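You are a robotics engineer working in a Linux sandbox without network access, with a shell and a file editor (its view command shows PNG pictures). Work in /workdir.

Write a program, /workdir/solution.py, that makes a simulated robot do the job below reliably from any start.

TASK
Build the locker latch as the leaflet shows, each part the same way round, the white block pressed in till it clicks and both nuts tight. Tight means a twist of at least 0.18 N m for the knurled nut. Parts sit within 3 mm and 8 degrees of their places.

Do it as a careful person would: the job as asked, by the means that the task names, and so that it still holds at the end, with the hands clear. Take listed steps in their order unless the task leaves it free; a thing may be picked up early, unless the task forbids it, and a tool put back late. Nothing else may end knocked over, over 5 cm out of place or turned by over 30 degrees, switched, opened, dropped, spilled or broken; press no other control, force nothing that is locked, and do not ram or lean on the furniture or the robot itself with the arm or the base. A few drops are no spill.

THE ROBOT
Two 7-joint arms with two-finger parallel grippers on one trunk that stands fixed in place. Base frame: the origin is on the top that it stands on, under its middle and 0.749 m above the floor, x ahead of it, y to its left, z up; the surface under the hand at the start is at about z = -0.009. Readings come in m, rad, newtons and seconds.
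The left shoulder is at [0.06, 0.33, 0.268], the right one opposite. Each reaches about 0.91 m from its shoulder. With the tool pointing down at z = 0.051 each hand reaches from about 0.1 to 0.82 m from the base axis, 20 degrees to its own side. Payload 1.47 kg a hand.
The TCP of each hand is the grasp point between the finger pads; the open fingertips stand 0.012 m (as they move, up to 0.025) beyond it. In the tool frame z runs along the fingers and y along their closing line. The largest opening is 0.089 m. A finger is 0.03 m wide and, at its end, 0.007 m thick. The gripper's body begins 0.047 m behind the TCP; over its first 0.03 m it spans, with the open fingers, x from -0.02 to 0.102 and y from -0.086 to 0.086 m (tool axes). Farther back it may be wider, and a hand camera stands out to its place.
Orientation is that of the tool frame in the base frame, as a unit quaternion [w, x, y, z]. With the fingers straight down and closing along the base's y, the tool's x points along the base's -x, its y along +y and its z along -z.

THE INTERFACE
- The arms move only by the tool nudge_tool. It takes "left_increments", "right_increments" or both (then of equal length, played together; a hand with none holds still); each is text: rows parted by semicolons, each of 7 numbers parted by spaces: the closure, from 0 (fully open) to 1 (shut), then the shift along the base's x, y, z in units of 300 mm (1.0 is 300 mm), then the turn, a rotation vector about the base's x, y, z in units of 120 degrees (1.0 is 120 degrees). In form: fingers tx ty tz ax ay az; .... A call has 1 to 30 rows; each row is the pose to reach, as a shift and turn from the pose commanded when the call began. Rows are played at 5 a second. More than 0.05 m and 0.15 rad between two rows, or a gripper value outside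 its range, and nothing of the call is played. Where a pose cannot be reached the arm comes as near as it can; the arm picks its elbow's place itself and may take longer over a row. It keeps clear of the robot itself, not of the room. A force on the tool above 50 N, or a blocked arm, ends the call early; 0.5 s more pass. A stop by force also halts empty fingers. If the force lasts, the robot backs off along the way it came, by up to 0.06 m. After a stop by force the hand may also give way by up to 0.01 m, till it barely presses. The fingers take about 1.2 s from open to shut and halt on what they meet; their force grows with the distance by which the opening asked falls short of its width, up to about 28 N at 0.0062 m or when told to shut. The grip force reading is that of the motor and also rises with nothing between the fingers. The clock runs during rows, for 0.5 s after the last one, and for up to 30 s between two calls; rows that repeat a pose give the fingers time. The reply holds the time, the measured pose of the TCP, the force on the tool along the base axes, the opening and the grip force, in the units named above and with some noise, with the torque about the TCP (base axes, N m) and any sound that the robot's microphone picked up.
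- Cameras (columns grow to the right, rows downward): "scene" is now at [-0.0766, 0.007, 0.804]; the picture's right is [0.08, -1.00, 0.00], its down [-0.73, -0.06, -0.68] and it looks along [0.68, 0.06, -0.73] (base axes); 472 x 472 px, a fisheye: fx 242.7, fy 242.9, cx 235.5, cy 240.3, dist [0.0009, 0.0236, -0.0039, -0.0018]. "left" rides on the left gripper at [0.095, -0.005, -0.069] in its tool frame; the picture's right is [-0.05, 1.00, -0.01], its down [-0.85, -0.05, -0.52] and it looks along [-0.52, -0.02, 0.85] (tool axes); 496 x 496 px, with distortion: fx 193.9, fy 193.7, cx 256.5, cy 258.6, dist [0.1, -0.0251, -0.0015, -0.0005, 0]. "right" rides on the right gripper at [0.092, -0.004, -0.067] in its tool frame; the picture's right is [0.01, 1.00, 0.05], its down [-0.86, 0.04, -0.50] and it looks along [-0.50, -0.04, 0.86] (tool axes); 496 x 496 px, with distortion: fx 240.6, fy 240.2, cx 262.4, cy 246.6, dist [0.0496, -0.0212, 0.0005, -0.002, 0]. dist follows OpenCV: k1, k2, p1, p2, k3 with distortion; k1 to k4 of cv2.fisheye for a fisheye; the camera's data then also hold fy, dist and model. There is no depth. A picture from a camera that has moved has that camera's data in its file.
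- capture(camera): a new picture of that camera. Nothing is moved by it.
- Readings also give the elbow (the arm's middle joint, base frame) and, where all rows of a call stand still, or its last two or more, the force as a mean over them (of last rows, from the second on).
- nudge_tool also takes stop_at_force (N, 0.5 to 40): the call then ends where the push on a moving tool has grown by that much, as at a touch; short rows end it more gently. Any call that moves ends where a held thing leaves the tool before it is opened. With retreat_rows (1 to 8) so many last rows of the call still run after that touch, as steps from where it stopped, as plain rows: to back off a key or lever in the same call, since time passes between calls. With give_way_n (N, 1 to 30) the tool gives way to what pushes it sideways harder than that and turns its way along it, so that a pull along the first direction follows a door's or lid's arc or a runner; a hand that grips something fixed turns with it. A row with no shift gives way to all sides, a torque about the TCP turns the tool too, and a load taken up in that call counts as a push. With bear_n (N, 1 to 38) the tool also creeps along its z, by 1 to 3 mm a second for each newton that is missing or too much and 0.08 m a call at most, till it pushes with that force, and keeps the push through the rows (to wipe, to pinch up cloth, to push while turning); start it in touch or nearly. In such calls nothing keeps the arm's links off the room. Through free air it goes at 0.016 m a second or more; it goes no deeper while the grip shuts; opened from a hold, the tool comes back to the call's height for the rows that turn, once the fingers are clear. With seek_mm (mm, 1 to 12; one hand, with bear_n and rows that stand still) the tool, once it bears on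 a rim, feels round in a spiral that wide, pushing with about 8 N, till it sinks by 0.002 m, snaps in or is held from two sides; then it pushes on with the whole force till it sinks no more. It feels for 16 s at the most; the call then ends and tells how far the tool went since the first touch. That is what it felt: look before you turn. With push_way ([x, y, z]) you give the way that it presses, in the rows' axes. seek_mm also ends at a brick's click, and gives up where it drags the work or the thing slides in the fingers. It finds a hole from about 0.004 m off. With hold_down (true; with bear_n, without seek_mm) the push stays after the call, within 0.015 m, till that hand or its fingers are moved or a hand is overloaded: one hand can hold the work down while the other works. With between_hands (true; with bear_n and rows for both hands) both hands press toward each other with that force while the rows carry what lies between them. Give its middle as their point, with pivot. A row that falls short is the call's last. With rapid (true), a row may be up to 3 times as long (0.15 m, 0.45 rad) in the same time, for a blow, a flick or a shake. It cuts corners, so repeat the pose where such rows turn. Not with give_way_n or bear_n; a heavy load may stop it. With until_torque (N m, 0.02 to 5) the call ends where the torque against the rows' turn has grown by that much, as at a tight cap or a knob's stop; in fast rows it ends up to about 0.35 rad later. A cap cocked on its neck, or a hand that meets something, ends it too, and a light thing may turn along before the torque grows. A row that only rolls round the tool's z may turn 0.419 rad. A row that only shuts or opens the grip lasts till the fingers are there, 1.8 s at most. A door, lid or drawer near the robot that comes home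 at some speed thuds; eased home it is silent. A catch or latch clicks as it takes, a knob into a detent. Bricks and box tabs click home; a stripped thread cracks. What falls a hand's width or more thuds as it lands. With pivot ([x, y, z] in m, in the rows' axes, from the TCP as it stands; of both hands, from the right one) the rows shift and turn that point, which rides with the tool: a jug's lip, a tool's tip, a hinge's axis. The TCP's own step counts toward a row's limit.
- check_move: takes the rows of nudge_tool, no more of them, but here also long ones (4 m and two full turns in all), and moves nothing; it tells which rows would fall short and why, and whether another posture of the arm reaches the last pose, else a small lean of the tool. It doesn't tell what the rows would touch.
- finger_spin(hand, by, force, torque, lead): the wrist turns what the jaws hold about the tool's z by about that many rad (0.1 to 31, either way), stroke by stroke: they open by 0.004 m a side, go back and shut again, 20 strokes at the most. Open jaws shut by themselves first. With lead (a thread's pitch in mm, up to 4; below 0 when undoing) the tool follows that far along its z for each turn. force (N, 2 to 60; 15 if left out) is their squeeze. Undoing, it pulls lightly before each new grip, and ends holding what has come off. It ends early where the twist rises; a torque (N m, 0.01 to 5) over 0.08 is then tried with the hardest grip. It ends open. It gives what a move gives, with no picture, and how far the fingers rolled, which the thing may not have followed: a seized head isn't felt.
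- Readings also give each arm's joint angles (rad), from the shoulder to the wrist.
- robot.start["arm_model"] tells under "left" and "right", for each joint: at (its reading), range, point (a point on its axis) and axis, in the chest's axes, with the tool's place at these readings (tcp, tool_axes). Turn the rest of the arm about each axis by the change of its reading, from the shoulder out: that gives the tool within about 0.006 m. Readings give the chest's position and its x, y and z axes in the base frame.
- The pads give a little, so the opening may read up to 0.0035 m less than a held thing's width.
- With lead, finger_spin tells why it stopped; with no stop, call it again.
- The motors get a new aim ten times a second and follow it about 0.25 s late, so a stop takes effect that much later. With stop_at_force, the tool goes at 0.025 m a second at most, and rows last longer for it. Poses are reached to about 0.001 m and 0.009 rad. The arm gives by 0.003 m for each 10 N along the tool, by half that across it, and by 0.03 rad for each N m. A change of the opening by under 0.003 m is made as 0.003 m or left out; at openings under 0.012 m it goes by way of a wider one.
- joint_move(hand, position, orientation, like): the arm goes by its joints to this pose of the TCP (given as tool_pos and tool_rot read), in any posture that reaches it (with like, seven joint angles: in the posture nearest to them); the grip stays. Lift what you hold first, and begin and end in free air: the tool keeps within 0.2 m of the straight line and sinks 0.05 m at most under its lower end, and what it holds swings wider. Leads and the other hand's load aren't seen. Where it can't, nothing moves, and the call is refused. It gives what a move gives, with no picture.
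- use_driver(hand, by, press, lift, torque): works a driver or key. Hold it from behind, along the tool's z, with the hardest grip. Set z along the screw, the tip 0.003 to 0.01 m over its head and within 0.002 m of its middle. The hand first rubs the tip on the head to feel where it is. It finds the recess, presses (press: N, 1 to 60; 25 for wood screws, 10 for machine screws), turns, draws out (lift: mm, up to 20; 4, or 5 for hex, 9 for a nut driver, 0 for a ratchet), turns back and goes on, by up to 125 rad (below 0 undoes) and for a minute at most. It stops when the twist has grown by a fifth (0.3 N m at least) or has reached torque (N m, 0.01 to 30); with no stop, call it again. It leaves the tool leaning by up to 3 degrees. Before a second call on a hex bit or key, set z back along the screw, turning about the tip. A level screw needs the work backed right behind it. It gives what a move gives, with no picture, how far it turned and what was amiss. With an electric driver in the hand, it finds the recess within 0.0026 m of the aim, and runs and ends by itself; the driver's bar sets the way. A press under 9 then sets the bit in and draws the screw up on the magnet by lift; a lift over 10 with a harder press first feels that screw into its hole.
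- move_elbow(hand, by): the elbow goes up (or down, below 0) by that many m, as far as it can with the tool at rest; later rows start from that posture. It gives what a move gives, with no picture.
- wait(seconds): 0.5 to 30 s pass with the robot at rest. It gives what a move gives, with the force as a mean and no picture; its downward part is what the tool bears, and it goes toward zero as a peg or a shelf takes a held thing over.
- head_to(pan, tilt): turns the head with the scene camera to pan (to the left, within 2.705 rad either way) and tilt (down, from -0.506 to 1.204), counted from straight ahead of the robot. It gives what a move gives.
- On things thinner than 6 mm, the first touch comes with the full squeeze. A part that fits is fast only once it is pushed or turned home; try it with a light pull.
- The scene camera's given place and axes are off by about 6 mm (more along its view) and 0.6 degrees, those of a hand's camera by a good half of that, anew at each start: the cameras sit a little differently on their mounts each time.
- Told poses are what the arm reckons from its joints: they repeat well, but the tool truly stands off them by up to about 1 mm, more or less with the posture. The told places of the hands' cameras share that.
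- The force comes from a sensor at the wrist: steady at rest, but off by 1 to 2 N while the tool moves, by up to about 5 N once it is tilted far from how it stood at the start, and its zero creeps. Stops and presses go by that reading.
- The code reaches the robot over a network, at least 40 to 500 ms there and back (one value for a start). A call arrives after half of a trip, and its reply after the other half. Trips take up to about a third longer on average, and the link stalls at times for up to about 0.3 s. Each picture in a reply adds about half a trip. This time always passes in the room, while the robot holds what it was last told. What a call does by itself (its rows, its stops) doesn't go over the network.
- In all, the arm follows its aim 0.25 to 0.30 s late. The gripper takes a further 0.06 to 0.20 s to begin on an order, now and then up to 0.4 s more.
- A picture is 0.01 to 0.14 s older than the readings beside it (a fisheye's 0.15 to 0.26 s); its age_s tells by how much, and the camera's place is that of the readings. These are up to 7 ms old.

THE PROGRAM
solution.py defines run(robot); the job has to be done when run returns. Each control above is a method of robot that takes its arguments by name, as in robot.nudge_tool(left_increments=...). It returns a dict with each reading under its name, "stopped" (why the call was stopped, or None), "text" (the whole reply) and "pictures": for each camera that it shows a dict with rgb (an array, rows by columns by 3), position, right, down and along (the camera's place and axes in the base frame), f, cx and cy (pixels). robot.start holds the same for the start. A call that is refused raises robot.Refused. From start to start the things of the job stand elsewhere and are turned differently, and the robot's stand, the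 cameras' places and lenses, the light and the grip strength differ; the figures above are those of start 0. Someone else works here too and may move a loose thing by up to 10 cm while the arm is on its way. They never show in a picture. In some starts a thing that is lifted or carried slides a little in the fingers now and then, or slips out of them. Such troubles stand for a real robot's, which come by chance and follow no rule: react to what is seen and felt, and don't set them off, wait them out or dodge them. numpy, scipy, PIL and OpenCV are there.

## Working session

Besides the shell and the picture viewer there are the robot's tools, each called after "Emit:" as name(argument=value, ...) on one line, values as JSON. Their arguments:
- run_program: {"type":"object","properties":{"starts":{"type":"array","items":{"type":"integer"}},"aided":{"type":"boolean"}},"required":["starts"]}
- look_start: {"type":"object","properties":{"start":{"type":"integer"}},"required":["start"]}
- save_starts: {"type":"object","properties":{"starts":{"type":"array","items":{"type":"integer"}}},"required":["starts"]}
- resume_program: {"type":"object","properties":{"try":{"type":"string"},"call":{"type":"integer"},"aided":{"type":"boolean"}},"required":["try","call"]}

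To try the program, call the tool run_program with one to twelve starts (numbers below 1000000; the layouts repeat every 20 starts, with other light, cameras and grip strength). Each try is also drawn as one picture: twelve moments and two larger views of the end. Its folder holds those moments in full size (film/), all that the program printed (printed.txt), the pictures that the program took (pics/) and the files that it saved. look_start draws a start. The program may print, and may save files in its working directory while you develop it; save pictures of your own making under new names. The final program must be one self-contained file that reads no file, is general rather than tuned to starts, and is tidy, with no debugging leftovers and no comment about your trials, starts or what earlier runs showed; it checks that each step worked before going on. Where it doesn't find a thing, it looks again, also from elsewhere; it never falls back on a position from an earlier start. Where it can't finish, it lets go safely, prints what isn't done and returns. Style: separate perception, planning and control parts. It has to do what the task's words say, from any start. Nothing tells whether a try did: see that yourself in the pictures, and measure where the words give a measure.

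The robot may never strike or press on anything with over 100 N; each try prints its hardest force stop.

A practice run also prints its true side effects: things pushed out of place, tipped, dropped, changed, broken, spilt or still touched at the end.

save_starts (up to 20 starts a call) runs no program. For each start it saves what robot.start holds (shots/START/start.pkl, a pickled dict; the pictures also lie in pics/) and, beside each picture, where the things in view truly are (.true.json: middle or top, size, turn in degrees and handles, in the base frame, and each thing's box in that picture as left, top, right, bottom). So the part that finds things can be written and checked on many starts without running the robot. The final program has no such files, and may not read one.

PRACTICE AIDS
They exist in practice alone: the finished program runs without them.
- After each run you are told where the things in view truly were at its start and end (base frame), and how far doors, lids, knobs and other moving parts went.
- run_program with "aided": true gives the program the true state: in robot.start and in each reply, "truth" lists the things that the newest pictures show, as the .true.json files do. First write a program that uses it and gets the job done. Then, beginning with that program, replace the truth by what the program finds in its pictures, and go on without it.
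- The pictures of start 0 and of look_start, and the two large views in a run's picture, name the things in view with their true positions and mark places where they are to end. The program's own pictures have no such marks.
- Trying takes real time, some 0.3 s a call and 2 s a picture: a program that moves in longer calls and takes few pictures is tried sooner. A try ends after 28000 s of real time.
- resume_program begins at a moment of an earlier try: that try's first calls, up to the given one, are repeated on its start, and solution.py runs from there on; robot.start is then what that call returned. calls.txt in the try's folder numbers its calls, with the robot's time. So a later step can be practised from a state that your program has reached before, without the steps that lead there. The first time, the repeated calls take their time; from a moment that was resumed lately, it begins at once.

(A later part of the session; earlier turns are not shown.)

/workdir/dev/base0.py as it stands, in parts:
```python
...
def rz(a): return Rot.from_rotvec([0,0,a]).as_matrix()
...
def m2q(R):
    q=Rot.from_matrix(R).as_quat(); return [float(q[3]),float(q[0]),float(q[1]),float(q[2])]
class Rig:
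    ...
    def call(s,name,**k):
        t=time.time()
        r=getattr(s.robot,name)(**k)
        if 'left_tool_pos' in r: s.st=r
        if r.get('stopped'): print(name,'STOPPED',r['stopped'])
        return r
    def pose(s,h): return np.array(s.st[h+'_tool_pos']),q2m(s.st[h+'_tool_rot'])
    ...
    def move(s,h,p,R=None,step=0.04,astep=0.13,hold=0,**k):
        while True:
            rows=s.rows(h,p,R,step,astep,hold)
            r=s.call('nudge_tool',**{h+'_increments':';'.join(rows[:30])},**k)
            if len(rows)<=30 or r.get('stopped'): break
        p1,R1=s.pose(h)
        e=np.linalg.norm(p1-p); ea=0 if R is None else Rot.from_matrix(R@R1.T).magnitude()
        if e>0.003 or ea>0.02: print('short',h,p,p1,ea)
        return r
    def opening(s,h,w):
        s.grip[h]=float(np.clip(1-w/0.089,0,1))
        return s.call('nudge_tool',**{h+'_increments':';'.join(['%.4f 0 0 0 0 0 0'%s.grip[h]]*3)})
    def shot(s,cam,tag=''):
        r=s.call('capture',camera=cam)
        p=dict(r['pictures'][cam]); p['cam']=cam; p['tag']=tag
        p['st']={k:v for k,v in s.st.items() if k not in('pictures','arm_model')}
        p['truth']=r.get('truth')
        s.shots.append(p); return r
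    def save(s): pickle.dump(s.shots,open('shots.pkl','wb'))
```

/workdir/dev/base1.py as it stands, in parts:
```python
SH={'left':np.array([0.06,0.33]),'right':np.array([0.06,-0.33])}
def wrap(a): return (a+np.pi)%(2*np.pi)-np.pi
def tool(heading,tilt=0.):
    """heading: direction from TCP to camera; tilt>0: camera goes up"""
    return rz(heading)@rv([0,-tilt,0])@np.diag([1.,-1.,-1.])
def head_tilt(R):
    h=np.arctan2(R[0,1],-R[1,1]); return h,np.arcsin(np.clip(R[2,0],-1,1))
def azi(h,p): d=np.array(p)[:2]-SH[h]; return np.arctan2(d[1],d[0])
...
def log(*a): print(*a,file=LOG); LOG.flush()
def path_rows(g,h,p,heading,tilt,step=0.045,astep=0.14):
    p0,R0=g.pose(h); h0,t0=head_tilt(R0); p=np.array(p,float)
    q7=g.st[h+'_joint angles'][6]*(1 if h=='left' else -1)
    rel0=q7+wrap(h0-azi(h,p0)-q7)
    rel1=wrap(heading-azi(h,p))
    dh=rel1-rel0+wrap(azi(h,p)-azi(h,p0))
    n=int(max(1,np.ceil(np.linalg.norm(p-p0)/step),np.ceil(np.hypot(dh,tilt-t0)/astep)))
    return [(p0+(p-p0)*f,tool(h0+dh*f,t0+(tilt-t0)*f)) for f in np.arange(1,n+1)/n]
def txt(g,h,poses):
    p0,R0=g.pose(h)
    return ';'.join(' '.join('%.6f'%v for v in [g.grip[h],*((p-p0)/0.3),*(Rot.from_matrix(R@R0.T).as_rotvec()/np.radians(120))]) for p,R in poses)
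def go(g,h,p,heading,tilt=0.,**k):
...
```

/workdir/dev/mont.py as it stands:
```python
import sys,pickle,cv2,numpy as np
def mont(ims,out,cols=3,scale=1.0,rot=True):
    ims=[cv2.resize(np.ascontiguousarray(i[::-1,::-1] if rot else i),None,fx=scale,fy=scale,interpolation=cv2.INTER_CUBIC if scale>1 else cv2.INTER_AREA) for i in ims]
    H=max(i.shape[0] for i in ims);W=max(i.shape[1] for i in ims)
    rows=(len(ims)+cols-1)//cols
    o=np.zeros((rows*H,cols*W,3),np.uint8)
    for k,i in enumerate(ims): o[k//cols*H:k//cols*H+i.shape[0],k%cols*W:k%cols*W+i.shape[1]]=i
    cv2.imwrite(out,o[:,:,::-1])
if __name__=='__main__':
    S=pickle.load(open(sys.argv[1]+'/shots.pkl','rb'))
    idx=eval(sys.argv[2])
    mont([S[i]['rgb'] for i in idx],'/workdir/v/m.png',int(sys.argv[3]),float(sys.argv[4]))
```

```bash
cd /workdir/dev; cat > ex2.py <<'E'
def run(robot):
    g=Rig(robot); D=np.radians
    T={t['name']:t for t in robot.start['truth']}
    Lc=np.array([0.629,-0.008,0.124]); Y=rz(D(4))
    pts=np.array([[x,y,z] for x in(-0.04,0.115) for y in(-.03,.03) for z in (-0.047,-0.1)]+[[0,y,z] for y,z in((.06,.015),(-.06,.015),(.09,-.04),(-.09,-.04))])
    def ok(p,R):
        q=(pts@R.T+p-Lc)@Y
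        d=(q-[-0.022,0,0])@[-0.866,0,0.5]
        w=pts@R.T+p
        return np.all((d>0.012)|(np.abs(q[:,1])>0.24)) and np.all((w[:,1]<0.38)|(w[:,2]>0.11))
    go(g,'left',[0.33,0.30,0.25],0.)
    go(g,'right',[0.2,-0.52,0.3],D(-40))
    def v(h,c,hd,off,z,tilt,n):
        R=tool(hd,tilt); o=R@[0.092,0,-0.067]
        p=np.array([c[0]+off*np.cos(hd)-o[0],c[1]+off*np.sin(hd)-o[1],z])
        if not ok(p,R) or np.linalg.norm(p[:2]-SH[h])>0.7: return
        go(g,h,p,hd,tilt); g.call('wait',seconds=0.5); g.shot(h,n)
    def orbit(h,n,c,z=0.06):
        a=azi(h,c)
        go(g,h,[min(c[0],0.38),min(c[1],0.25),0.15],a+D(-150))
        for d in (-150,-90,-30,30,90,150):
            p,R=g.pose(h)
            if c[0]>0.4:
                go(g,h,[0.38,min(c[1],.25),0.1],a+D(d))
            v(h,c,a+D(d),0.01,z,0.,n)
            if z<0.07: v(h,c,a+D(d),0.075,z,D(-22),n)
        p,R=g.pose(h); go(g,h,[p[0],p[1],0.15],head_tilt(R)[0])
    cc=np.array([0.33,-0.025,0.02])
    orbit('left','latch case',cc,0.085)
    for dx,dy in ((-.03,-.05),(-.03,0),(-.03,.05),(.03,.05),(.03,0),(.03,-.05)):
        v('left',cc+[dx,dy,0],D(90),0.0,0.06,0.,'latch case')
    for hd,t in ((90,25),(0,25),(-90,25),(-170,25)):
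        v('left',cc,D(hd),0.0,0.09,D(t),'latch case')
    for n,c in (('terminal block',[0.338,-0.203]),('knurled nut',[0.212,-0.245]),('solenoid',[0.455,-0.112]),('spacer',[0.495,-0.006]),('brass bush',[0.263,0.122]),('latch claw',[0.42,0.093]),('door sensor',[0.441,0.172]),('relay circuit',[0.399,0.233]),('latch pawl',[0.414,0.318])):
        orbit('left',n,np.array(c))
    go(g,'left',[0.33,0.42,0.3],0.)
    go(g,'right',[0.33,-0.3,0.2],0.)
    orbit('right','latch case',cc,0.085)
    orbit('right','latch cover',np.array([0.443,-0.243]),0.085)
    go(g,'right',[0.25,0.1,0.15],0.)
    for hd in (0,-45,-90): 
        v('right',[0.153,0.162],D(hd),0.06,0.045,0,'door ejector'); v('right',[0.153,0.162],D(hd),0.085,0.045,D(-20),'door ejector')
    g.save()
E
cat base0.py base1.py ex2.py > ../solution.py
```

```text
(no output)
```

Emit:
run_program(starts=[24], aided=true)

```text
start 24: the program crashed; ended at 100 s after 88 calls; force stops 0; side effects: none; picture: runs/006_start24/film.png
truly, at the start (base frame, m): brass bush middle [0.263, 0.122, 0.012], turned 89.0 degrees; latch claw middle [0.42, 0.093, 0.009], turned -120.0 degrees; latch pawl middle [0.414, 0.318, 0.009], turned 90.0 degrees; solenoid middle [0.455, -0.113, 0.013], turned 136.0 degrees; door sensor middle [0.441, 0.172, 0.011], turned -103.0 degrees; door ejector middle [0.153, 0.161, 0.0], turned 5.0 degrees; relay circuit middle [0.399, 0.233, 0.012], turned -158.0 degrees; spacer middle [0.495, -0.007, 0.014], turned -110.0 degrees; spacer middle [0.295, -0.37, 0.014], turned -160.0 degrees; latch cover middle [0.443, -0.243, 0.022], turned 86.0 degrees; terminal block middle [0.338, -0.203, 0.01], turned -76.0 degrees; knurled nut middle [0.212, -0.245, -0.001],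 turned -155.0 degrees; knurled nut middle [0.336, -0.326, 0.011], turned 83.0 degrees; latch case middle [0.33, -0.025, 0.023], turned -84.0 degrees; latch kit board middle [0.363, -0.021, 0.001], turned -84.0 degrees; leaflet middle [0.629, -0.009, 0.124], turned -86.0 degrees
truly, at the end (base frame, m): brass bush middle [0.212, 0.22, 0.012], turned -149.0 degrees; brass bush middle [0.263, 0.122, 0.012], turned 89.0 degrees; latch claw middle [0.42, 0.093, 0.009], turned -120.0 degrees; latch pawl middle [0.414, 0.318, 0.009], turned 90.0 degrees; solenoid middle [0.455, -0.113, 0.013], turned 136.0 degrees; door sensor middle [0.441, 0.172, 0.011], turned -103.0 degrees; door ejector middle [0.153, 0.161, 0.0], turned 5.0 degrees; relay circuit middle [0.399, 0.233, 0.012], turned -158.0 degrees; spacer middle [0.495, -0.007, 0.014], turned -110.0 degrees; spacer middle [0.295, -0.37, 0.014], turned -160.0 degrees; latch cover middle [0.443, -0.243, 0.022], turned 86.0 degrees; terminal block middle [0.338, -0.203, 0.01], turned -76.0 degrees; knurled nut middle [0.212, -0.245, -0.001], turned -155.0 degrees; knurled nut middle [0.336, -0.326, 0.011], turned 83.0 degrees; latch case middle [0.33, -0.025, 0.023], turned -84.0 degrees; latch kit board middle [0.363, -0.021, 0.001], turned -84.0 degrees
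Traceback (most recent call last):
  File "solution.py", line 115, in run
    orbit('left',n,np.array(c))
    ~~~~~^^^^^^^^^^^^^^^^^^^^^^
  File "solution.py", line 105, in orbit
    v(h,c,a+D(d),0.01,z,0.,n)
    ~^^^^^^^^^^^^^^^^^^^^^^^^
  File "solution.py", line 97, in v
    go(g,h,p,hd,tilt); g.call('wait',seconds=0.5); g.shot(h,n)
    ~~^^^^^^^^^^^^^^^
  File "solution.py", line 68, in go
    r=g.call('nudge_tool',**{h+'_increments':txt(g,h,P[i:i+20])},**k)
  File "solution.py", line 14, in call
    r=getattr(s.robot,name)(**k)
Refused: row 1 steps farther than a row can; nothing moved
```

```bash
cd /workdir; tail -8 runs/006_start24/log.txt; cat runs/006_start24/printed.txt | head -5 | cut -c1-400
```

```text
go left [ 0.411 -0.165  0.06 ] -152 0 err 0.0884 0.6677 [3.061, -1.304, -1.562, 1.667, -1.11, 1.578, -1.719] None
go left [ 0.369 -0.187  0.06 ] -152 -22 err 0.0814 0.7289 [3.063, -1.302, -1.567, 1.717, -1.197, 1.534, -1.574] None
go left [ 0.342 -0.121  0.06 ] -92 0 err 0.0004 0.0041 [3.06, -1.218, -1.707, 1.888, -1.274, 1.339, 0.134] None
go left [ 0.34  -0.168  0.06 ] -92 -22 err 0.0457 0.3783 [3.06, -1.323, -1.637, 1.873, -1.354, 1.442, 0.15] None
go left [ 0.269 -0.159  0.06 ] -32 0 err 0.0797 1.0072 [3.06, -1.436, -1.562, 1.871, -1.443, 1.546, 0.215] None
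go left [ 0.308 -0.184  0.06 ] -32 -22 err 0.0689 1.0705 [3.061, -1.436, -1.562, 1.871, -1.443, 1.546, 0.215] None
go left [ 0.265 -0.241  0.06 ] 28 0 err 0.1396 2.0374 [3.061, -1.435, -1.564, 1.869, -1.442, 1.545, 0.232] None
go left [ 0.307 -0.219  0.06 ] 28 -22 err 0.1023 2.0462 [3.061, -1.435, -1.564, 1.866, -1.442, 1.545, 0.241] None
Traceback (most recent call last):
```

```bash
cd /workdir; head -28 runs/006_start24/log.txt | cut -c4-; cat > /tmp/e.py <<'E'
import pickle,numpy as np
from scipy.spatial.transform import Rotation as Rot
np.set_printoptions(precision=4,suppress=True)
d=pickle.load(open('shots/0/start.pkl','rb'))
for h in('left','right'):
    m=d['arm_model'][h]; R=np.eye(3); t=np.zeros(3)
    for i in range(7):
        p=R@m['point'][i]+t; a=R@m['axis'][i]; print(h,i,p,a)
        Q=Rot.from_rotvec(a/np.linalg.norm(a)*(0-m['at'][i])).as_matrix(); R=Q@R; t=Q@(t-p)+p
    print(R@m['tcp']+t, R@np.array(m['tool_axes']).T)
E
python3 /tmp/e.py
```

```text
left [0.33 0.3  0.25] 0 0 err 0.0008 0.0057 [0.358, -0.735, -0.195, 2.581, -0.134, 1.292, 0.244] None
right [ 0.2  -0.52  0.3 ] -40 0 err 0.0010 0.0045 [-0.459, -0.913, -0.307, 2.505, -0.239, 1.531, 0.056] None
left [ 0.33  -0.025  0.15 ] -203 0 err 0.0008 0.0042 [1.297, 0.023, -0.377, 2.255, 0.014, 0.864, -2.632] None
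left [ 0.406 -0.057  0.085] -203 0 err 0.0005 0.0033 [1.229, 0.379, -0.41, 2.023, 0.213, 0.78, -2.843] None
left [0.395 0.025 0.085] -143 0 err 0.0008 0.0060 [1.375, 0.213, -0.641, 2.281, 0.201, 0.702, -1.897] None
left [0.32  0.056 0.085] -83 0 err 0.0007 0.0035 [1.464, -0.068, -0.658, 2.567, -0.068, 0.627, -0.585] None
left [0.254 0.007 0.085] -23 0 err 0.0003 0.0096 [1.466, -0.058, -0.436, 2.566, -0.051, 0.63, 0.681] None
left [ 0.265 -0.075  0.085] 37 0 err 0.0009 0.0056 [1.611, 0.195, -0.511, 2.285, 0.155, 0.693, 1.642] None
left [ 0.34  -0.106  0.085] 97 0 err 0.0011 0.0057 [1.611, 0.435, -0.654, 2.012, 0.363, 0.812, 2.438] None
left [ 0.341 -0.106  0.15 ] 97 0 err 0.0011 0.0000 [1.649, 0.316, -0.707, 1.962, 0.251, 0.951, 2.513] None
left [ 0.3   -0.167  0.06 ] 90 0 err 0.0004 0.0040 [1.611, 0.562, -0.543, 1.878, 0.387, 0.812, 2.438] None
left [ 0.3   -0.117  0.06 ] 90 0 err 0.0005 0.0040 [1.662, 0.442, -0.607, 2.079, 0.379, 0.726, 2.384] None
left [ 0.3   -0.067  0.06 ] 90 0 err 0.0007 0.0089 [1.679, 0.319, -0.651, 2.255, 0.321, 0.653, 2.358] None
left [ 0.36  -0.067  0.06 ] 90 0 err 0.0006 0.0024 [1.532, 0.421, -0.628, 2.114, 0.377, 0.717, 2.227] None
left [ 0.36  -0.117  0.06 ] 90 0 err 0.0009 0.0035 [1.513, 0.534, -0.579, 1.939, 0.405, 0.789, 2.278] None
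left [ 0.36  -0.167  0.06 ] 90 0 err 0.0005 0.0063 [1.485, 0.651, -0.538, 1.737, 0.415, 0.873, 2.33] None
left [ 0.33 -0.08  0.09] 90 25 err 0.0009 0.0074 [1.639, 0.639, -0.681, 1.71, 0.152, 1.288, 2.491] None
left [ 0.275 -0.025  0.09 ] 0 25 err 0.0006 0.0023 [1.827, -0.002, -0.684, 2.545, -0.815, 0.56, 1.834] None
left [0.33 0.03 0.09] -90 25 err 0.0010 0.0048 [2.129, -0.665, -1.599, 2.663, -0.883, 0.36, -0.304] None
left [ 0.384 -0.015  0.09 ] -170 25 err 0.0011 0.0056 [2.726, -1.154, -1.728, 1.869, -0.752, 1.349, -1.705] None
left [ 0.338 -0.203  0.15 ] -212 0 err 0.0999 0.4219 [3.06, -1.288, -1.562, 1.667, -1.08, 1.587, -1.761] None
left [ 0.407 -0.247  0.06 ] -212 0 err 0.1560 0.4227 [3.06, -1.288, -1.566, 1.663, -1.079, 1.585, -1.765] None
left [ 0.368 -0.222  0.06 ] -212 -22 err 0.1264 0.6890 [3.061, -1.265, -1.585, 1.67, -1.068, 1.564, -1.766] None
left [ 0.411 -0.165  0.06 ] -152 0 err 0.0884 0.6677 [3.061, -1.304, -1.562, 1.667, -1.11, 1.578, -1.719] None
left [ 0.369 -0.187  0.06 ] -152 -22 err 0.0814 0.7289 [3.063, -1.302, -1.567, 1.717, -1.197, 1.534, -1.574] None
left [ 0.342 -0.121  0.06 ] -92 0 err 0.0004 0.0041 [3.06, -1.218, -1.707, 1.888, -1.274, 1.339, 0.134] None
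left [ 0.34  -0.168  0.06 ] -92 -22 err 0.0457 0.3783 [3.06, -1.323, -1.637, 1.873, -1.354, 1.442, 0.15] None
left [ 0.269 -0.159  0.06 ] -32 0 err 0.0797 1.0072 [3.06, -1.436, -1.562, 1.871, -1.443, 1.546, 0.215] None
left 0 [0.06 0.33 0.  ] [ 0.  0. -1.]
left 1 [0.06 0.33 0.  ] [0.0001 1.     0.    ]
left 2 [0.06  0.33  0.293] [-0.0001  0.     -1.    ]
left 3 [0.1125 0.33   0.293 ] [0.0001 1.     0.    ]
left 4 [0.0349 0.33   0.6355] [ 0.0001 -0.0001 -1.    ]
left 5 [0.0349 0.33   0.6355] [ 0.      1.     -0.0001]
left 6 [-0.0411  0.3301  0.7326] [-0.0001 -0.0001 -1.    ]
[-0.041   0.3301  0.8824] [[-1.     -0.0001  0.0001]
 [ 0.0001 -1.      0.0001]
 [ 0.0001  0.0001  1.    ]]
right 0 [ 0.06 -0.33  0.  ] [0. 0. 1.]
right 1 [ 0.06 -0.33  0.  ] [-0.  1.  0.]
right 2 [ 0.06   -0.33    0.2931] [-0. -0.  1.]
right 3 [ 0.1125 -0.33    0.293 ] [-0.  1.  0.]
right 4 [ 0.035  -0.33    0.6355] [-0.0001 -0.      1.    ]
right 5 [ 0.035  -0.33    0.6355] [-0.      1.      0.0001]
right 6 [-0.041  -0.3301  0.7324] [-0.0001  0.      1.    ]
[-0.0411 -0.3301  0.8822] [[-1.      0.0001 -0.0001]
 [-0.0001 -1.      0.    ]
 [-0.0001  0.      1.    ]]
```

```bash
cd /workdir/dev; cat > kin0.py <<'E'
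class Chain:
    def __init__(s,m,chest):
        s.at=np.array(m['at']); s.pt=np.array(m['point'])+chest; ax=np.array(m['axis']); s.ax=ax/np.linalg.norm(ax,axis=1)[:,None]
        s.tcp=np.array(m['tcp'])+chest; s.R=np.array(m['tool_axes']).T; s.lim=np.array(m['range'])
    def fk(s,q):
        R=np.eye(3); t=np.zeros(3); P=[];A=[]
        Q=Rot.from_rotvec(s.ax*(q-s.at)[:,None]).as_matrix()
        for i in range(7):
            P.append(R@s.pt[i]+t); A.append(R@s.ax[i])
            t=t+R@(s.pt[i]-Q[i]@s.pt[i]); R=R@Q[i]
        p=R@s.tcp+t; P=np.array(P);A=np.array(A)
        return p,R@s.R,np.vstack([np.cross(A,p-P).T,A.T])
    def ik(s,q,p,R,w=np.ones(7),n=30):
        q=np.array(q,float)
        for _ in range(n):
            p0,R0,J=s.fk(q); e=np.r_[p-p0,Rot.from_matrix(R@R0.T).as_rotvec()]
            if np.linalg.norm(e)<1e-5: break
            Jw=J*w; dq=w*(Jw.T@np.linalg.solve(Jw@Jw.T+1e-5*np.eye(6),e))
            q=q+dq*min(1,0.4/np.abs(dq).max())
        return q
E
cat > /tmp/f.py <<'E'
import os,re; os.chdir('/tmp')
for f in('base0','base1','kin0'): exec(open(f'/workdir/dev/{f}.py').read())
np.set_printoptions(precision=2,suppress=True)
d=pickle.load(open('/workdir/shots/24/start.pkl','rb'))
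C=Chain(d['arm_model']['left'],np.array([0,0,0.268]))
class G: 
    st={}
    def pose(s,h): return C.fk(np.array(s.st['left_joint angles']))[:2]
g=G(); g.st['left_joint angles']=d['left_joint angles']
for l in open('/workdir/runs/006_start24/log.txt').readlines()[:20]:
    if 'left' not in l: continue
    v=[float(x) for x in re.findall(r'-?\d+\.?\d*',l)]
    q=np.array(g.st['left_joint angles']); q0=q
    for p,R in path_rows(g,'left',v[:3],np.radians(v[3]),np.radians(v[4])): q=C.ik(q,p,R)
    print((q-q0)[[0,2]],(v[7:14]-q0)[[0,2]]); g.st['left_joint angles']=v[7:14]
E
python3 /tmp/f.py
cat > ex3.py <<'E'
def brief(r):
    return {k:v for k,v in r.items() if k not in('text','pictures','truth','chest axes','chest position','head pan, tilt') and not k.startswith('left') and k not in ('right_elbow',)}
def run(robot):
    g=Rig(robot); D=np.radians; h='right'
    C=Chain(robot.start['arm_model'][h],np.array([0,0,0.268]))
    def jm(p,hd,tilt=0):
        R=tool(hd,tilt); a=azi(h,p)
        q=C.ik([a,0,0,2.3,0,0.84,wrap(a-hd)],np.array(p),R,np.array([1,1,0,1,1,1,1.]))
        t=time.time();t0=g.st['t']
        try: r=g.call('joint_move',hand=h,position=list(p),orientation=m2q(R),like=list(map(float,q)))
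        except robot.Refused as e: log('refused',e); return
        log('jm',np.round(q,3),r['right_joint angles'],r['right_tool_pos'],round(time.time()-t,1),r['t']-t0)
    def cm(p,hd,tilt=0):
        t=time.time()
        r=robot.check_move(right_increments=txt(g,h,path_rows(g,h,p,hd,tilt,0.2,0.6)))
        log('check',p,round(time.time()-t,1),{k:v for k,v in r.items() if k not in('truth','text')})
    go(g,'left',[0.33,0.42,0.3],0.)
    jm([0.3,-0.2,0.25],0.)
    jm([0.3,-0.1,0.25],2.9)
    jm([0.3,-0.1,0.25],-2.0)
    jm([0.2,-0.1,0.15],0.)
    cm([0.2,-0.1,0.02],0)
    cm([0.047,-0.08,0.02],0)
    cm([0.047,-0.08,0.02],-1)
    cm([0.19,-0.36,0.02],0)
    cm([0.131,-0.266,0.02],0.7)
    cm([0.33,0.35,0.25],0.7)
    cm([0.9,-0.3,0.1],0.)
    cm([0.2,-0.1,0.02],-2.13)
    # lag and settle
    go(g,h,[0.17,-0.05,0.05],0.)
    for i in range(3): r=g.call('wait',seconds=0.5); log(r['right_tool_pos'],r['right_tool_rot'],r['right_force'])
    for w in (0.089,0.07,0.05,0.035,0.025,0.015,0.0):
        g.opening(h,w); r=g.call('wait',seconds=0.5); log('open',w,r['right_opening'],r['right_grasp_force']); g.shot(h,'finger')
        g.move(h,[0.17,-0.05,0.022])
        r=g.move(h,[0.17,-0.05,-0.004],step=0.001,stop_at_force=3); log('touch',r['stopped'],r['right_tool_pos'],r['right_force'])
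        r=g.call('wait',seconds=0.5); log(r['right_tool_pos'],r['right_force'])
        r=g.call('nudge_tool',right_increments=';'.join(['%.4f 0 0 0 0 0 0'%g.grip[h]]*6),bear_n=5); log('bear',brief(r) if w==0 else (r['right_tool_pos'],r['right_force']))
        r=g.call('wait',seconds=0.5); log(r['right_tool_pos'],r['right_force'])
        r=g.call('nudge_tool',right_increments='%.4f 0 0 0.1 0 0 0'%g.grip[h]); r=g.call('wait',seconds=0.5); log('up30',r['right_tool_pos'],r['right_force'])
    g.save()
E
cat base0.py base1.py kin0.py ex3.py > ../solution.py
```

```text
[-0.9   0.54] [-0.91  0.55]
[ 0.97 -0.22] [ 0.94 -0.18]
[-0.1 -0. ] [-0.07 -0.03]
[ 0.15 -0.23] [ 0.15 -0.23]
[ 0.16 -0.09] [ 0.09 -0.02]
[0.05 0.17] [0.   0.22]
[0.06 0.01] [ 0.15 -0.08]
[-0.01 -0.13] [ 0.   -0.14]
[ 0.05 -0.07] [ 0.04 -0.05]
[-0.03  0.15] [-0.04  0.16]
[ 0.03 -0.04] [ 0.05 -0.06]
[ 0.03 -0.06] [ 0.02 -0.04]
[-0.14  0.01] [-0.15  0.02]
[-0.01  0.04] [-0.02  0.05]
[-0.02  0.03] [-0.03  0.04]
[ 0.13 -0.12] [ 0.15 -0.14]
[ 0.26 -0.07] [ 0.19 -0.  ]
[ 0.3 -0.9] [ 0.3  -0.91]
[ 0.59 -0.12] [ 0.6  -0.13]
```

Emit:
run_program(starts=[24], aided=true)

```text
start 24: the program ran to its end; ended at 121 s after 88 calls; force stops 0; side effects: none; picture: runs/007_start24/film.png
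truly, at the start (base frame, m): brass bush middle [0.263, 0.122, 0.012], turned 89.0 degrees; latch claw middle [0.42, 0.093, 0.009], turned -120.0 degrees; latch pawl middle [0.414, 0.318, 0.009], turned 90.0 degrees; solenoid middle [0.455, -0.113, 0.013], turned 136.0 degrees; door sensor middle [0.441, 0.172, 0.011], turned -103.0 degrees; door ejector middle [0.153, 0.161, 0.0], turned 5.0 degrees; relay circuit middle [0.399, 0.233, 0.012], turned -158.0 degrees; spacer middle [0.495, -0.007, 0.014], turned -110.0 degrees; spacer middle [0.295, -0.37, 0.014], turned -160.0 degrees; latch cover middle [0.443, -0.243, 0.022], turned 86.0 degrees; terminal block middle [0.338, -0.203, 0.01], turned -76.0 degrees; knurled nut middle [0.212, -0.245, -0.001], turned -155.0 degrees; knurled nut middle [0.336, -0.326, 0.011], turned 83.0 degrees; latch case middle [0.33, -0.025, 0.023], turned -84.0 degrees; latch kit board middle [0.363, -0.021, 0.001], turned -84.0 degrees; leaflet middle [0.629, -0.009, 0.124], turned -86.0 degrees
truly, at the end (base frame, m): brass bush middle [0.263, 0.122, 0.012], turned 89.0 degrees; latch claw middle [0.42, 0.093, 0.009], turned -120.0 degrees; latch pawl middle [0.414, 0.318, 0.009], turned 90.0 degrees; solenoid middle [0.455, -0.113, 0.013], turned 136.0 degrees; door sensor middle [0.441, 0.172, 0.011], turned -103.0 degrees; door ejector middle [0.153, 0.161, 0.0], turned 5.0 degrees; relay circuit middle [0.399, 0.233, 0.012], turned -158.0 degrees; spacer middle [0.495, -0.007, 0.014], turned -110.0 degrees; latch cover middle [0.443, -0.243, 0.022], turned 86.0 degrees; knurled nut middle [0.212, -0.245, -0.001], turned -155.0 degrees; latch case middle [0.33, -0.025, 0.023], turned -84.0 degrees; latch kit board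 middle [0.363, -0.021, 0.001], turned -84.0 degrees; red t-shirt middle [0.366, 0.49, 0.028], its own corners (two of the hem, then the upper outer ends) [[0.298, 0.489, -0.003], [0.359, 0.489, -0.003], [0.409, 0.404, -0.003], [0.302, 0.546, -0.003]], the middle of its top edge [0.47, 0.477, -0.003], 19% lying open; returns basket middle [0.375, 0.483, 0.024], turned -84.0 degrees
nudge_tool STOPPED stopped in row 21 (right hand): the force on the tool changed by as much as was asked; the commanded pose now lies on the row's line, as far along as the tool got
short right [0.17, -0.05, -0.004] [ 0.1706 -0.0499  0.0036] 0
nudge_tool STOPPED stopped in row 14 (right hand): the force on the tool changed by as much as was asked; the commanded pose now lies on the row's line, as far along as the tool got
short right [0.17, -0.05, -0.004] [ 0.1699 -0.0497  0.01  ] 0
nudge_tool STOPPED stopped in row 11 (right hand): the force on the tool changed by as much as was asked; the commanded pose now lies on the row's line, as far along as the tool got
short right [0.17, -0.05, -0.004] [ 0.1697 -0.0497  0.014 ] 0
nudge_tool STOPPED stopped in row 9 (right hand): the force on the tool changed by as much as was asked; the commanded pose now lies on the row's line, as far along as the tool got
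short right [0.17, -0.05, -0.004] [ 0.1699 -0.0494  0.016 ] 0
nudge_tool STOPPED stopped in row 9 (right hand): the force on the tool changed by as much as was asked; the commanded pose now lies on the row's line, as far along as the tool got
short right [0.17, -0.05, -0.004] [ 0.1702 -0.0498  0.0163] 0
nudge_tool STOPPED stopped in row 8 (right hand): the force on the tool changed by as much as was asked; the commanded pose now lies on the row's line, as far along as the tool got
short right [0.17, -0.05, -0.004] [ 0.1696 -0.05    0.0166] 0
nudge_tool STOPPED stopped in row 9 (right hand): the force on the tool changed by as much as was asked; the commanded pose now lies on the row's line, as far along as the tool got
short right [0.17, -0.05, -0.004] [ 0.17   -0.0498  0.0155] 0
```

```bash
cd /workdir; cat $(ls -d runs/* | tail -1)/log.txt | cut -c1-900
```

```text
go left [0.33 0.42 0.3 ] 0 0 err 0.0008 0.0069 [0.182, -0.728, -0.361, 2.409, -0.237, 1.436, -0.063] None
jm [ 0.496 -0.718  0.     2.587 -0.     1.273  0.496] [0.476, -0.717, 0.017, 2.587, 0.01, 1.274, 0.487] [0.2997, -0.1998, 0.2498] 2.4 4.199999999999999
jm [ 0.764 -0.486  0.     2.436 -0.     1.191 -2.136] [0.77, -0.485, -0.005, 2.435, -0.003, 1.192, -2.133] [0.2999, -0.1001, 0.2499] 2.1 3.8000000000000007
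jm [ 0.764 -0.486  0.     2.436 -0.     1.191  2.764] [0.789, -0.485, -0.019, 2.436, -0.014, 1.192, 2.773] [0.3001, -0.1002, 0.2497] 3.7 6.299999999999999
jm [ 1.024 -0.625  0.     2.827 -0.     0.94   1.024] [0.993, -0.63, 0.033, 2.831, 0.023, 0.935, 1.005] [0.2001, -0.1, 0.1499] 1.9 2.900000000000002
check [0.2, -0.1, 0.02] 0.1 {'stopped': None, 'every row is in reach': '', 'pictures': {}}
check [0.047, -0.08, 0.02] 0.2 {'stopped': None, 'right hand would fall short': "row 2 (row 2: the arm would meet the robot's body; short by 0.018 m and 0.0 rad; no clear posture reaches the last pose from here)", 'pictures': {}}
check [0.047, -0.08, 0.02] 0.1 {'stopped': None, 'every row is in reach': '', 'pictures': {}}
check [0.19, -0.36, 0.02] 0.2 {'stopped': None, 'right hand would fall short': 'row 2 (row 2: joint 2, 4 at its end (1 is at the shoulder); short by 0.122 m and 0.0 rad; another posture of the arm reaches the last pose)', 'pictures': {}}
check [0.131, -0.266, 0.02] 0.2 {'stopped': None, 'right hand would fall short': 'row 2 (row 2: joint 2, 4 at its end (1 is at the shoulder); short by 0.084 m and 0.262 rad; no clear posture reaches the last pose from here; it does with the tool turned by [-0.524, 0.052, 0.0] rad about the base axes)', 'pictures': {}}
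check [0.33, 0.35, 0.25] 0.4 {'stopped': None, 'right hand would fall short': 'row 3 (row 3: the arm is stretched; short by 0.047 m and 0.07 rad; no clear posture reaches the last pose from here; it does with the tool turned by [0.524, -0.052, 0.0] rad about the base axes)', 'pictures': {}}
check [0.9, -0.3, 0.1] 0.5 {'stopped': None, 'right hand would fall short': 'row 4 (row 4: the arm is stretched; short by 0.13 m and 0.0 rad; no clear posture reaches the last pose from here)', 'pictures': {}}
check [0.2, -0.1, 0.02] 1.0 {'stopped': None, 'right hand would fall short': "row 6 (row 6: the arm would meet the robot's body; short by 0.0 m and 0.07 rad; another posture of the arm reaches the last pose)", 'pictures': {}}
go right [ 0.17 -0.05  0.05] 0 0 err 0.0005 0.0098 [1.04, -0.178, 0.169, 2.84, 0.079, 0.485, 1.14] None
[0.1697, -0.0498, 0.0498] [0.001, 1.0, -0.001, -0.003] [-0.1, -0.3, 0.0]
[0.1697, -0.0498, 0.0498] [0.001, 1.0, -0.001, -0.003] [-0.1, -0.1, 0.0]
[0.1697, -0.0498, 0.0498] [0.001, 1.0, -0.001, -0.003] [-0.2, -0.2, 0.0]
open 0.089 0.0888 0.1
touch stopped in row 21 (right hand): the force on the tool changed by as much as was asked; the commanded pose now lies on the row's line, as far along as the tool got [0.1706, -0.0499, 0.0036] [-0.1, 0.0, 0.3]
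[0.1706, -0.05, 0.0036] [0.0, -0.1, 0.3]
bear ([0.1706, -0.05, 0.0035], [-0.6, -1.2, 3.3])
[0.1706, -0.05, 0.0035] [-0.5, -1.1, 3.4]
up30 [0.1701, -0.05, 0.032] [0.0, -0.1, 0.2]
open 0.07 0.0699 0.1
touch stopped in row 14 (right hand): the force on the tool changed by as much as was asked; the commanded pose now lies on the row's line, as far along as the tool got [0.1699, -0.0497, 0.01] [-0.1, 0.0, 0.2]
[0.1698, -0.0497, 0.01] [-0.1, -0.2, 0.2]
bear ([0.1703, -0.0491, 0.0097], [-1.1, -0.3, 4.5])
[0.1703, -0.0491, 0.0097] [-0.9, -0.2, 4.4]
up30 [0.17, -0.0501, 0.0382] [-0.1, -0.1, 0.0]
open 0.05 0.0496 0.1
touch stopped in row 11 (right hand): the force on the tool changed by as much as was asked; the commanded pose now lies on the row's line, as far along as the tool got [0.1697, -0.0497, 0.014] [-0.1, -0.4, 0.7]
[0.1697, -0.0497, 0.014] [-0.2, -0.3, 0.5]
bear ([0.1697, -0.0494, 0.0139], [-1.1, -1.7, 5.7])
[0.1697, -0.0494, 0.0139] [-1.1, -1.8, 5.8]
up30 [0.1699, -0.0505, 0.0423] [-0.1, 0.0, -0.1]
open 0.035 0.0344 0.0
touch stopped in row 9 (right hand): the force on the tool changed by as much as was asked; the commanded pose now lies on the row's line, as far along as the tool got [0.1699, -0.0494, 0.016] [-0.1, -0.2, 0.5]
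[0.1699, -0.0493, 0.016] [0.0, -0.2, 0.5]
bear ([0.1699, -0.0491, 0.0159], [-0.6, -1.3, 3.4])
[0.1699, -0.0491, 0.0159] [-0.5, -1.1, 3.3]
up30 [0.1702, -0.0496, 0.0441] [0.2, -0.3, -0.1]
open 0.025 0.0244 0.1
touch stopped in row 9 (right hand): the force on the tool changed by as much as was asked; the commanded pose now lies on the row's line, as far along as the tool got [0.1702, -0.0498, 0.0163] [0.1, -0.4, 0.6]
[0.1702, -0.0498, 0.0163] [0.1, -0.5, 0.5]
bear ([0.1703, -0.0494, 0.0163], [-0.9, -2.2, 6.2])
[0.1703, -0.0494, 0.0162] [-1.0, -2.2, 6.2]
up30 [0.1691, -0.0495, 0.0439] [0.2, -0.2, 0.0]
open 0.015 0.0144 0.1
touch stopped in row 8 (right hand): the force on the tool changed by as much as was asked; the commanded pose now lies on the row's line, as far along as the tool got [0.1696, -0.05, 0.0166] [0.4, -0.2, 0.3]
[0.1696, -0.0499, 0.0166] [0.2, -0.3, 0.2]
bear ([0.1697, -0.0496, 0.0165], [-0.7, -2.3, 6.3])
[0.1697, -0.0496, 0.0165] [-0.8, -2.3, 6.3]
up30 [0.1699, -0.0506, 0.0444] [0.2, -0.1, 0.0]
open 0.0 0.0 23.3
touch stopped in row 9 (right hand): the force on the tool changed by as much as was asked; the commanded pose now lies on the row's line, as far along as the tool got [0.17, -0.0498, 0.0155] [0.5, -0.1, 0.3]
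[0.17, -0.0497, 0.0155] [0.5, -0.2, 0.2]
bear {'stopped': None, 't': 117.7, 'right_tool_pos': [0.1701, -0.0495, 0.0155], 'right_tool_rot': [0.002, 1.0, -0.001, -0.001], 'right_force': [-0.6, -2.2, 6.4], 'right_mean force': [-0.52, -1.84, 5.32], 'right_wrist_torque': [-0.03, 0.06, -0.02], 'right_opening': 0.0, 'right_grasp_force': 23.1, 'right_joint angles': [0.941, -0.031, 0.262, 2.847, 0.026, 0.328, 1.18], "right joints allow a turn about the tool's z of": [1.745, -4.189]}
[0.1701, -0.0495, 0.0155] [-0.7, -2.2, 6.3]
up30 [0.1696, -0.0495, 0.0432] [0.3, -0.1, 0.0]
```

```bash
cd /workdir/dev; sed -i "s/if r.get('stopped'): print(name,'STOPPED',r\['stopped'\])/pass/; s/print('short',h,p,p1,ea)/pass/" base0.py
python3 - <<'E'
s=open('ex2.py').read()
s=s.replace("""    def v(h,c""","""    CH={h:Chain(robot.start['arm_model'][h],np.array([0,0,0.268])) for h in SH}
    def jm(h,p,hd,tilt=0):
        R=tool(hd,tilt); a=azi(h,p); k=1 if h=='right' else -1
        q=CH[h].ik([k*a,0,0,2.3,0,0.84,k*wrap(a-hd)],np.array(p),R,np.array([1,1,0,1,1,1,1.]))
        try: r=g.call('joint_move',hand=h,position=list(map(float,p)),orientation=m2q(R),like=list(map(float,q)))
        except robot.Refused as e: log('refused',e); go(g,h,p,hd,tilt)
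    def v(h,c""")
s=s.replace("go(g,h,[min(c[0],0.38),min(c[1],0.25),0.15],a+D(-150))","jm(h,[min(c[0],0.36),min(c[1],0.2),0.15],a+D(-130)); g.save()")
s=s.replace("((90,25),(0,25),(-90,25),(-170,25))","((90,25),(20,25))")
s=s.replace("""    g.save()
""","""    g.save()
""")
s+="""    h='right'
    jm(h,[0.33,-0.025,0.12],0.); go(g,h,[0.33,-0.025,0.08],0.)
    tot=np.zeros(3); p0,R0=g.pose(h)
    for d in [(0,0,0)]+[(.3,0,0)]*4+[(-.3,0,0)]*6+[(0,.3,0)]*4+[(0,-.3,0)]*6+[(0,0,-3)]*4+[(0,0,3)]*4+[(0,0,-3)]*4:
        d=np.array(d)/1000; tot+=d
        g.call('nudge_tool',right_increments='0 %f %f %f 0 0 0'%tuple(d/0.3))
        p,R=g.pose(h); log('fine',np.round(tot*1000,1),np.round((p-p0)*1000,1),np.round(Rot.from_matrix(R@tool(0).T).as_rotvec()*1000))
"""
open('ex2.py','w').write(s)
E
cat base0.py base1.py kin0.py ex2.py > ../solution.py
```

```text
(no output)
```

Emit:
run_program(starts=[24], aided=true)

```text
start 24: the program ran to its end; ended at 604 s after 474 calls; force stops 0; side effects: none; picture: runs/008_start24/film.png
truly, at the start (base frame, m): brass bush middle [0.263, 0.122, 0.012], turned 89.0 degrees; latch claw middle [0.42, 0.093, 0.009], turned -120.0 degrees; latch pawl middle [0.414, 0.318, 0.009], turned 90.0 degrees; solenoid middle [0.455, -0.113, 0.013], turned 136.0 degrees; door sensor middle [0.441, 0.172, 0.011], turned -103.0 degrees; door ejector middle [0.153, 0.161, 0.0], turned 5.0 degrees; relay circuit middle [0.399, 0.233, 0.012], turned -158.0 degrees; spacer middle [0.495, -0.007, 0.014], turned -110.0 degrees; spacer middle [0.295, -0.37, 0.014], turned -160.0 degrees; latch cover middle [0.443, -0.243, 0.022], turned 86.0 degrees; terminal block middle [0.338, -0.203, 0.01], turned -76.0 degrees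; knurled nut middle [0.212, -0.245, -0.001], turned -155.0 degrees; knurled nut middle [0.336, -0.326, 0.011], turned 83.0 degrees; latch case middle [0.33, -0.025, 0.023], turned -84.0 degrees; latch kit board middle [0.363, -0.021, 0.001], turned -84.0 degrees; leaflet middle [0.629, -0.009, 0.124], turned -86.0 degrees
truly, at the end (base frame, m): brass bush middle [0.263, 0.122, 0.012], turned 89.0 degrees; latch claw middle [0.42, 0.093, 0.009], turned -120.0 degrees; latch pawl middle [0.414, 0.318, 0.009], turned 90.0 degrees; solenoid middle [0.455, -0.113, 0.013], turned 136.0 degrees; door sensor middle [0.441, 0.172, 0.011], turned -103.0 degrees; door ejector middle [0.153, 0.161, 0.0], turned 5.0 degrees; relay circuit middle [0.399, 0.233, 0.012], turned -158.0 degrees; latch cover middle [0.443, -0.243, 0.022], turned 86.0 degrees; terminal block middle [0.338, -0.203, 0.01], turned -76.0 degrees; knurled nut middle [0.212, -0.245, -0.001], turned -155.0 degrees; latch case middle [0.33, -0.025, 0.023], turned -84.0 degrees; latch kit board middle [0.363, -0.021, 0.001], turned -84.0 degrees; red t-shirt middle [0.366, 0.49, 0.028], its own corners (two of the hem, then the upper outer ends) [[0.298, 0.489, -0.003], [0.359, 0.489, -0.003], [0.409, 0.404, -0.003], [0.302, 0.546, -0.003]], the middle of its top edge [0.47, 0.477, -0.003], 19% lying open; leaflet middle [0.629, -0.009, 0.124], turned -86.0 degrees; returns basket middle [0.375, 0.483, 0.024], turned -84.0 degrees
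```

```bash
cd /workdir; R=$(ls -d runs/* | tail -1); grep -v 'err 0.00[01]' $R/log.txt | cut -c1-200
```

```text
go left [ 0.265 -0.241  0.06 ] 28 0 err 0.0020 0.0034 [1.78, 0.791, -0.707, 1.599, 0.592, 0.974, 1.361] None
refused it found no way there; nothing moved
go left [ 0.212 -0.245  0.15 ] -205 0 err 0.0223 0.9655 [1.407, 0.511, -0.162, 1.581, 0.089, 1.056, -1.396] None
go left [ 0.246 -0.236  0.06 ] -165 -22 err 0.0106 0.0863 [0.459, 1.614, 1.719, 1.59, -1.847, 1.915, -0.897] None
go left [ 0.154 -0.187  0.06 ] -45 0 err 0.0237 0.3722 [0.374, 1.679, 1.768, 1.696, -1.546, 1.859, 0.939] None
go left [ 0.133 -0.266  0.06 ] 15 0 err 0.0364 0.5629 [0.457, 1.686, 1.766, 1.543, -1.503, 1.735, 1.738] None
go left [ 0.191 -0.324  0.06 ] 75 0 err 0.0179 0.2886 [0.55, 1.562, 1.641, 1.398, -1.555, 1.536, 2.985] None
go left [ 0.202 -0.279  0.15 ] 75 0 err 0.0070 0.0300 [0.855, 0.684, 0.654, 1.471, -0.431, 1.107, 2.892] None
fine [0. 0. 0.] [0.2 0.  0.3] [2. 6. 0.]
fine [0.3 0.  0. ] [1.3 0.  0.4] [ 2.  6. -2.]
fine [0.6 0.  0. ] [1.2 0.  0.4] [2. 6. 0.]
fine [0.9 0.  0. ] [1.2 0.  0.4] [2. 6. 0.]
fine [1.2 0.  0. ] [2.2 0.  0.4] [ 2.  6. -2.]
fine [0.9 0.  0. ] [2.  0.2 0.4] [2. 6. 0.]
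fine [0.6 0.  0. ] [1.3 0.4 0.5] [2. 6. 0.]
fine [0.3 0.  0. ] [1.4 0.3 0.5] [2. 6. 0.]
fine [0. 0. 0.] [1.4 0.3 0.5] [2. 6. 0.]
fine [-0.3  0.   0. ] [0.2 0.5 0.4] [2. 6. 0.]
fine [-0.6  0.   0. ] [0.3 0.5 0.5] [2. 6. 0.]
fine [-0.6  0.3  0. ] [0.3 0.5 0.5] [2. 6. 0.]
fine [-0.6  0.6  0. ] [0.3 0.5 0.5] [2. 6. 0.]
fine [-0.6  0.9  0. ] [0.3 1.5 0.6] [2. 6. 0.]
fine [-0.6  1.2  0. ] [0.4 1.4 0.6] [2. 6. 0.]
fine [-0.6  0.9  0. ] [0.4 1.4 0.6] [2. 6. 0.]
fine [-0.6  0.6  0. ] [0.4 1.4 0.6] [2. 6. 0.]
fine [-0.6  0.3  0. ] [0.3 0.3 0.4] [4. 6. 0.]
fine [-0.6  0.   0. ] [0.3 0.4 0.4] [2. 6. 0.]
fine [-0.6 -0.3  0. ] [0.3 0.3 0.4] [2. 6. 0.]
fine [-0.6 -0.6  0. ] [ 0.1 -0.6  0.4] [2. 6. 0.]
fine [-0.6 -0.6 -3. ] [ 0.  -0.3 -3.1] [2. 6. 0.]
fine [-0.6 -0.6 -6. ] [ 0.1 -0.6 -5.3] [2. 6. 0.]
fine [-0.6 -0.6 -9. ] [ 0.4 -0.5 -8.8] [2. 6. 0.]
fine [ -0.6  -0.6 -12. ] [  0.5   0.1 -11.2] [4. 4. 0.]
fine [-0.6 -0.6 -9. ] [ 0.1 -0.1 -8.6] [2. 6. 0.]
fine [-0.6 -0.6 -6. ] [ 0.2 -0.2 -5.1] [4. 4. 0.]
fine [-0.6 -0.6 -3. ] [ 0.  -0.2 -2.8] [4. 4. 0.]
fine [-0.6 -0.6 -0. ] [ 0.1 -0.2  0.5] [4. 4. 0.]
fine [-0.6 -0.6 -3. ] [ 0.2  0.  -2.3] [2. 6. 0.]
fine [-0.6 -0.6 -6. ] [ 0.2 -0.4 -5.6] [2. 6. 0.]
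fine [-0.6 -0.6 -9. ] [ 0.  -0.1 -8.5] [2. 6. 0.]
fine [ -0.6  -0.6 -12. ] [  0.4   0.2 -11.5] [4. 6. 0.]
```

```bash
mkdir -p /workdir/src; cd /workdir; cat > src/a_head.py <<'E'
"""Builds the locker latch from its kit.

The file has four parts: the shapes of the kit, perception (cameras, fitting
shapes to pictures, finding things), planning (arm kinematics, free space,
grips) and control (arm moves, handling skills, the job itself).
"""
import itertools
from dataclasses import dataclass, field

import cv2
import numpy as np
from scipy import ndimage
from scipy.optimize import least_squares
from scipy.spatial import ConvexHull
from scipy.spatial.transform import Rotation

MM = 0.001
DEG = np.pi / 180
UP = np.array([0.0, 0.0, 1.0])
HANDS = ("left", "right")


# =============================================================================
# Geometry
# =============================================================================

def norm(v):
    return float(np.linalg.norm(v))


def unit(v):
    v = np.asarray(v, float)
    return v / np.maximum(np.linalg.norm(v, axis=-1, keepdims=True), 1e-12)


def wrap(angle):
    return (angle + np.pi) % (2 * np.pi) - np.pi


def turn(vector):
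    """The rotation matrix of a rotation vector."""
    return cv2.Rodrigues(np.array(vector, float))[0]


def turn_z(angle):
    return turn([0, 0, angle])


def turn_vector(rot):
    return Rotation.from_matrix(rot).as_rotvec()


def turn_onto(a, b):
    """The least rotation that takes direction a to direction b."""
    axis, cos = np.cross(a, b), np.dot(a, b)
    if norm(axis) < 1e-9:
        side = unit(np.cross(a, np.eye(3)[np.argmin(np.abs(a))]))
        return np.eye(3) if cos > 0 else turn(side * np.pi)
    return turn(unit(axis) * np.arctan2(norm(axis), cos))


def angle_between(a, b):
    return float(np.arccos(np.clip(np.dot(unit(a), unit(b)), -1, 1)))


def flat(angle):
    """The level unit vector at this bearing."""
    return np.array([np.cos(angle), np.sin(angle), 0.0])


def bearing(v):
    return float(np.arctan2(v[1], v[0]))


class Pose:
    """A rigid placement: pose(points) maps local points to the outer frame."""

    def __init__(self, rot=None, pos=None):
        self.rot = np.eye(3) if rot is None else np.array(rot, float)
        self.pos = np.zeros(3) if pos is None else np.array(pos, float)

    def __call__(self, points):
        return np.asarray(points, float) @ self.rot.T + self.pos

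    def __matmul__(self, other):
        return Pose(self.rot @ other.rot, self(other.pos))

    def inv(self):
        return Pose(self.rot.T, -self.rot.T @ self.pos)

    def local(self, points):
        return (np.asarray(points, float) - self.pos) @ self.rot

    def shifted(self, by):
        return Pose(self.rot, self.pos + by)

    def raised(self, by):
        return self.shifted(UP * by)

    def stepped(self, step):
        """Shifted by step[:3] and turned about its own origin by step[3:6]."""
        return Pose(turn(step[3:6]) @ self.rot, self.pos + step[:3])

    def step_to(self, other):
        return np.r_[other.pos - self.pos, turn_vector(other.rot @ self.rot.T)]

    @property
    def yaw(self):
        return bearing(self.rot[:, 0])
E
cat > dev/viewtools.py <<'E'
import pickle,cv2,numpy as np,sys
from scipy.spatial.transform import Rotation
sys.path.insert(0,'/workdir/dev')
from mont import mont
def proj(p,X):
    R=np.array([p['right'],p['down'],p['along']]); c=(np.asarray(X)-p['position'])@R.T
    x=c[...,0]/c[...,2];y=c[...,1]/c[...,2]; k1,k2,p1,p2,k3=p['dist']; r=x*x+y*y; g=1+k1*r+k2*r*r
    return np.stack([p['f']*(x*g+2*p1*x*y+p2*(r+2*x*x))+p['cx'],p['fy']*(y*g+p1*(r+2*y*y)+2*p2*x*y)+p['cy']],-1)
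def crop(p,c,half,n=220,gain=1.5):
    d=np.array(c)-p['position']; d/=np.linalg.norm(d); r=np.cross(d,[0,0,1.]); r/=np.linalg.norm(r); dn=np.cross(d,r)
    u,v=np.meshgrid(np.linspace(-half,half,n),np.linspace(-half,half,n))
    m=proj(p,c+u[...,None]*r+v[...,None]*dn).astype(np.float32)
    return np.clip(cv2.remap(p['rgb'],m[...,0],m[...,1],cv2.INTER_CUBIC)*float(gain),0,255).astype(np.uint8)
TR={'terminal block':([0.338,-0.203,0.01],-76,.018),'knurled nut':([0.212,-0.245,-.001],0,.02),'solenoid':([0.455,-0.113,.013],136,.027),'spacer':([0.495,-0.007,.014],0,.018),'brass bush':([0.263,0.122,.012],0,.018),'latch claw':([0.42,0.093,.009],-120,.031),'door sensor':([0.441,0.172,.011],-103,.021),'relay circuit':([0.399,0.233,.012],-158,.028),'latch pawl':([0.414,0.318,.009],90,.03),'door ejector':([0.153,0.161,0.0],5,.026)}
E
cat > /tmp/g.py <<'E'
import sys; sys.path.insert(0,'/workdir/dev')
from viewtools import *
S=pickle.load(open('/workdir/runs/008_start24/shots.pkl','rb'))
ims=[]
for n,(c,y,h) in TR.items():
    I=[i for i,p in enumerate(S) if p['tag']==n]; print(n,I[0],I[-1])
    def el(i): d=S[i]['position']-c; return d[2]/np.linalg.norm(d)
    top=[i for i in I if el(i)>0.9][:1]; side=[i for i in I if el(i)<=0.9]
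    J=(top+side+I)[:7]
    ims+=[crop(S[i],np.array(c),h,200) for i in J]
mont(ims,'/workdir/v/m.png',7,1,False)
print([(i,p['cam'][0]) for i,p in enumerate(S) if p['tag'] in('latch case','latch cover')])
E
python3 /tmp/g.py
```

```text
terminal block 14 25
knurled nut 26 37
solenoid 38 48
spacer 49 53
brass bush 54 65
latch claw 66 77
door sensor 78 88
relay circuit 89 100
latch pawl 101 104
door ejector 117 122
[(0, 'l'), (1, 'l'), (2, 'l'), (3, 'l'), (4, 'l'), (5, 'l'), (6, 'l'), (7, 'l'), (8, 'l'), (9, 'l'), (10, 'l'), (11, 'l'), (12, 'l'), (13, 'l'), (105, 'r'), (106, 'r'), (107, 'r'), (108, 'r'), (109, 'r'), (110, 'r'), (111, 'r'), (112, 'r'), (113, 'r'), (114, 'r'), (115, 'r'), (116, 'r')]
```

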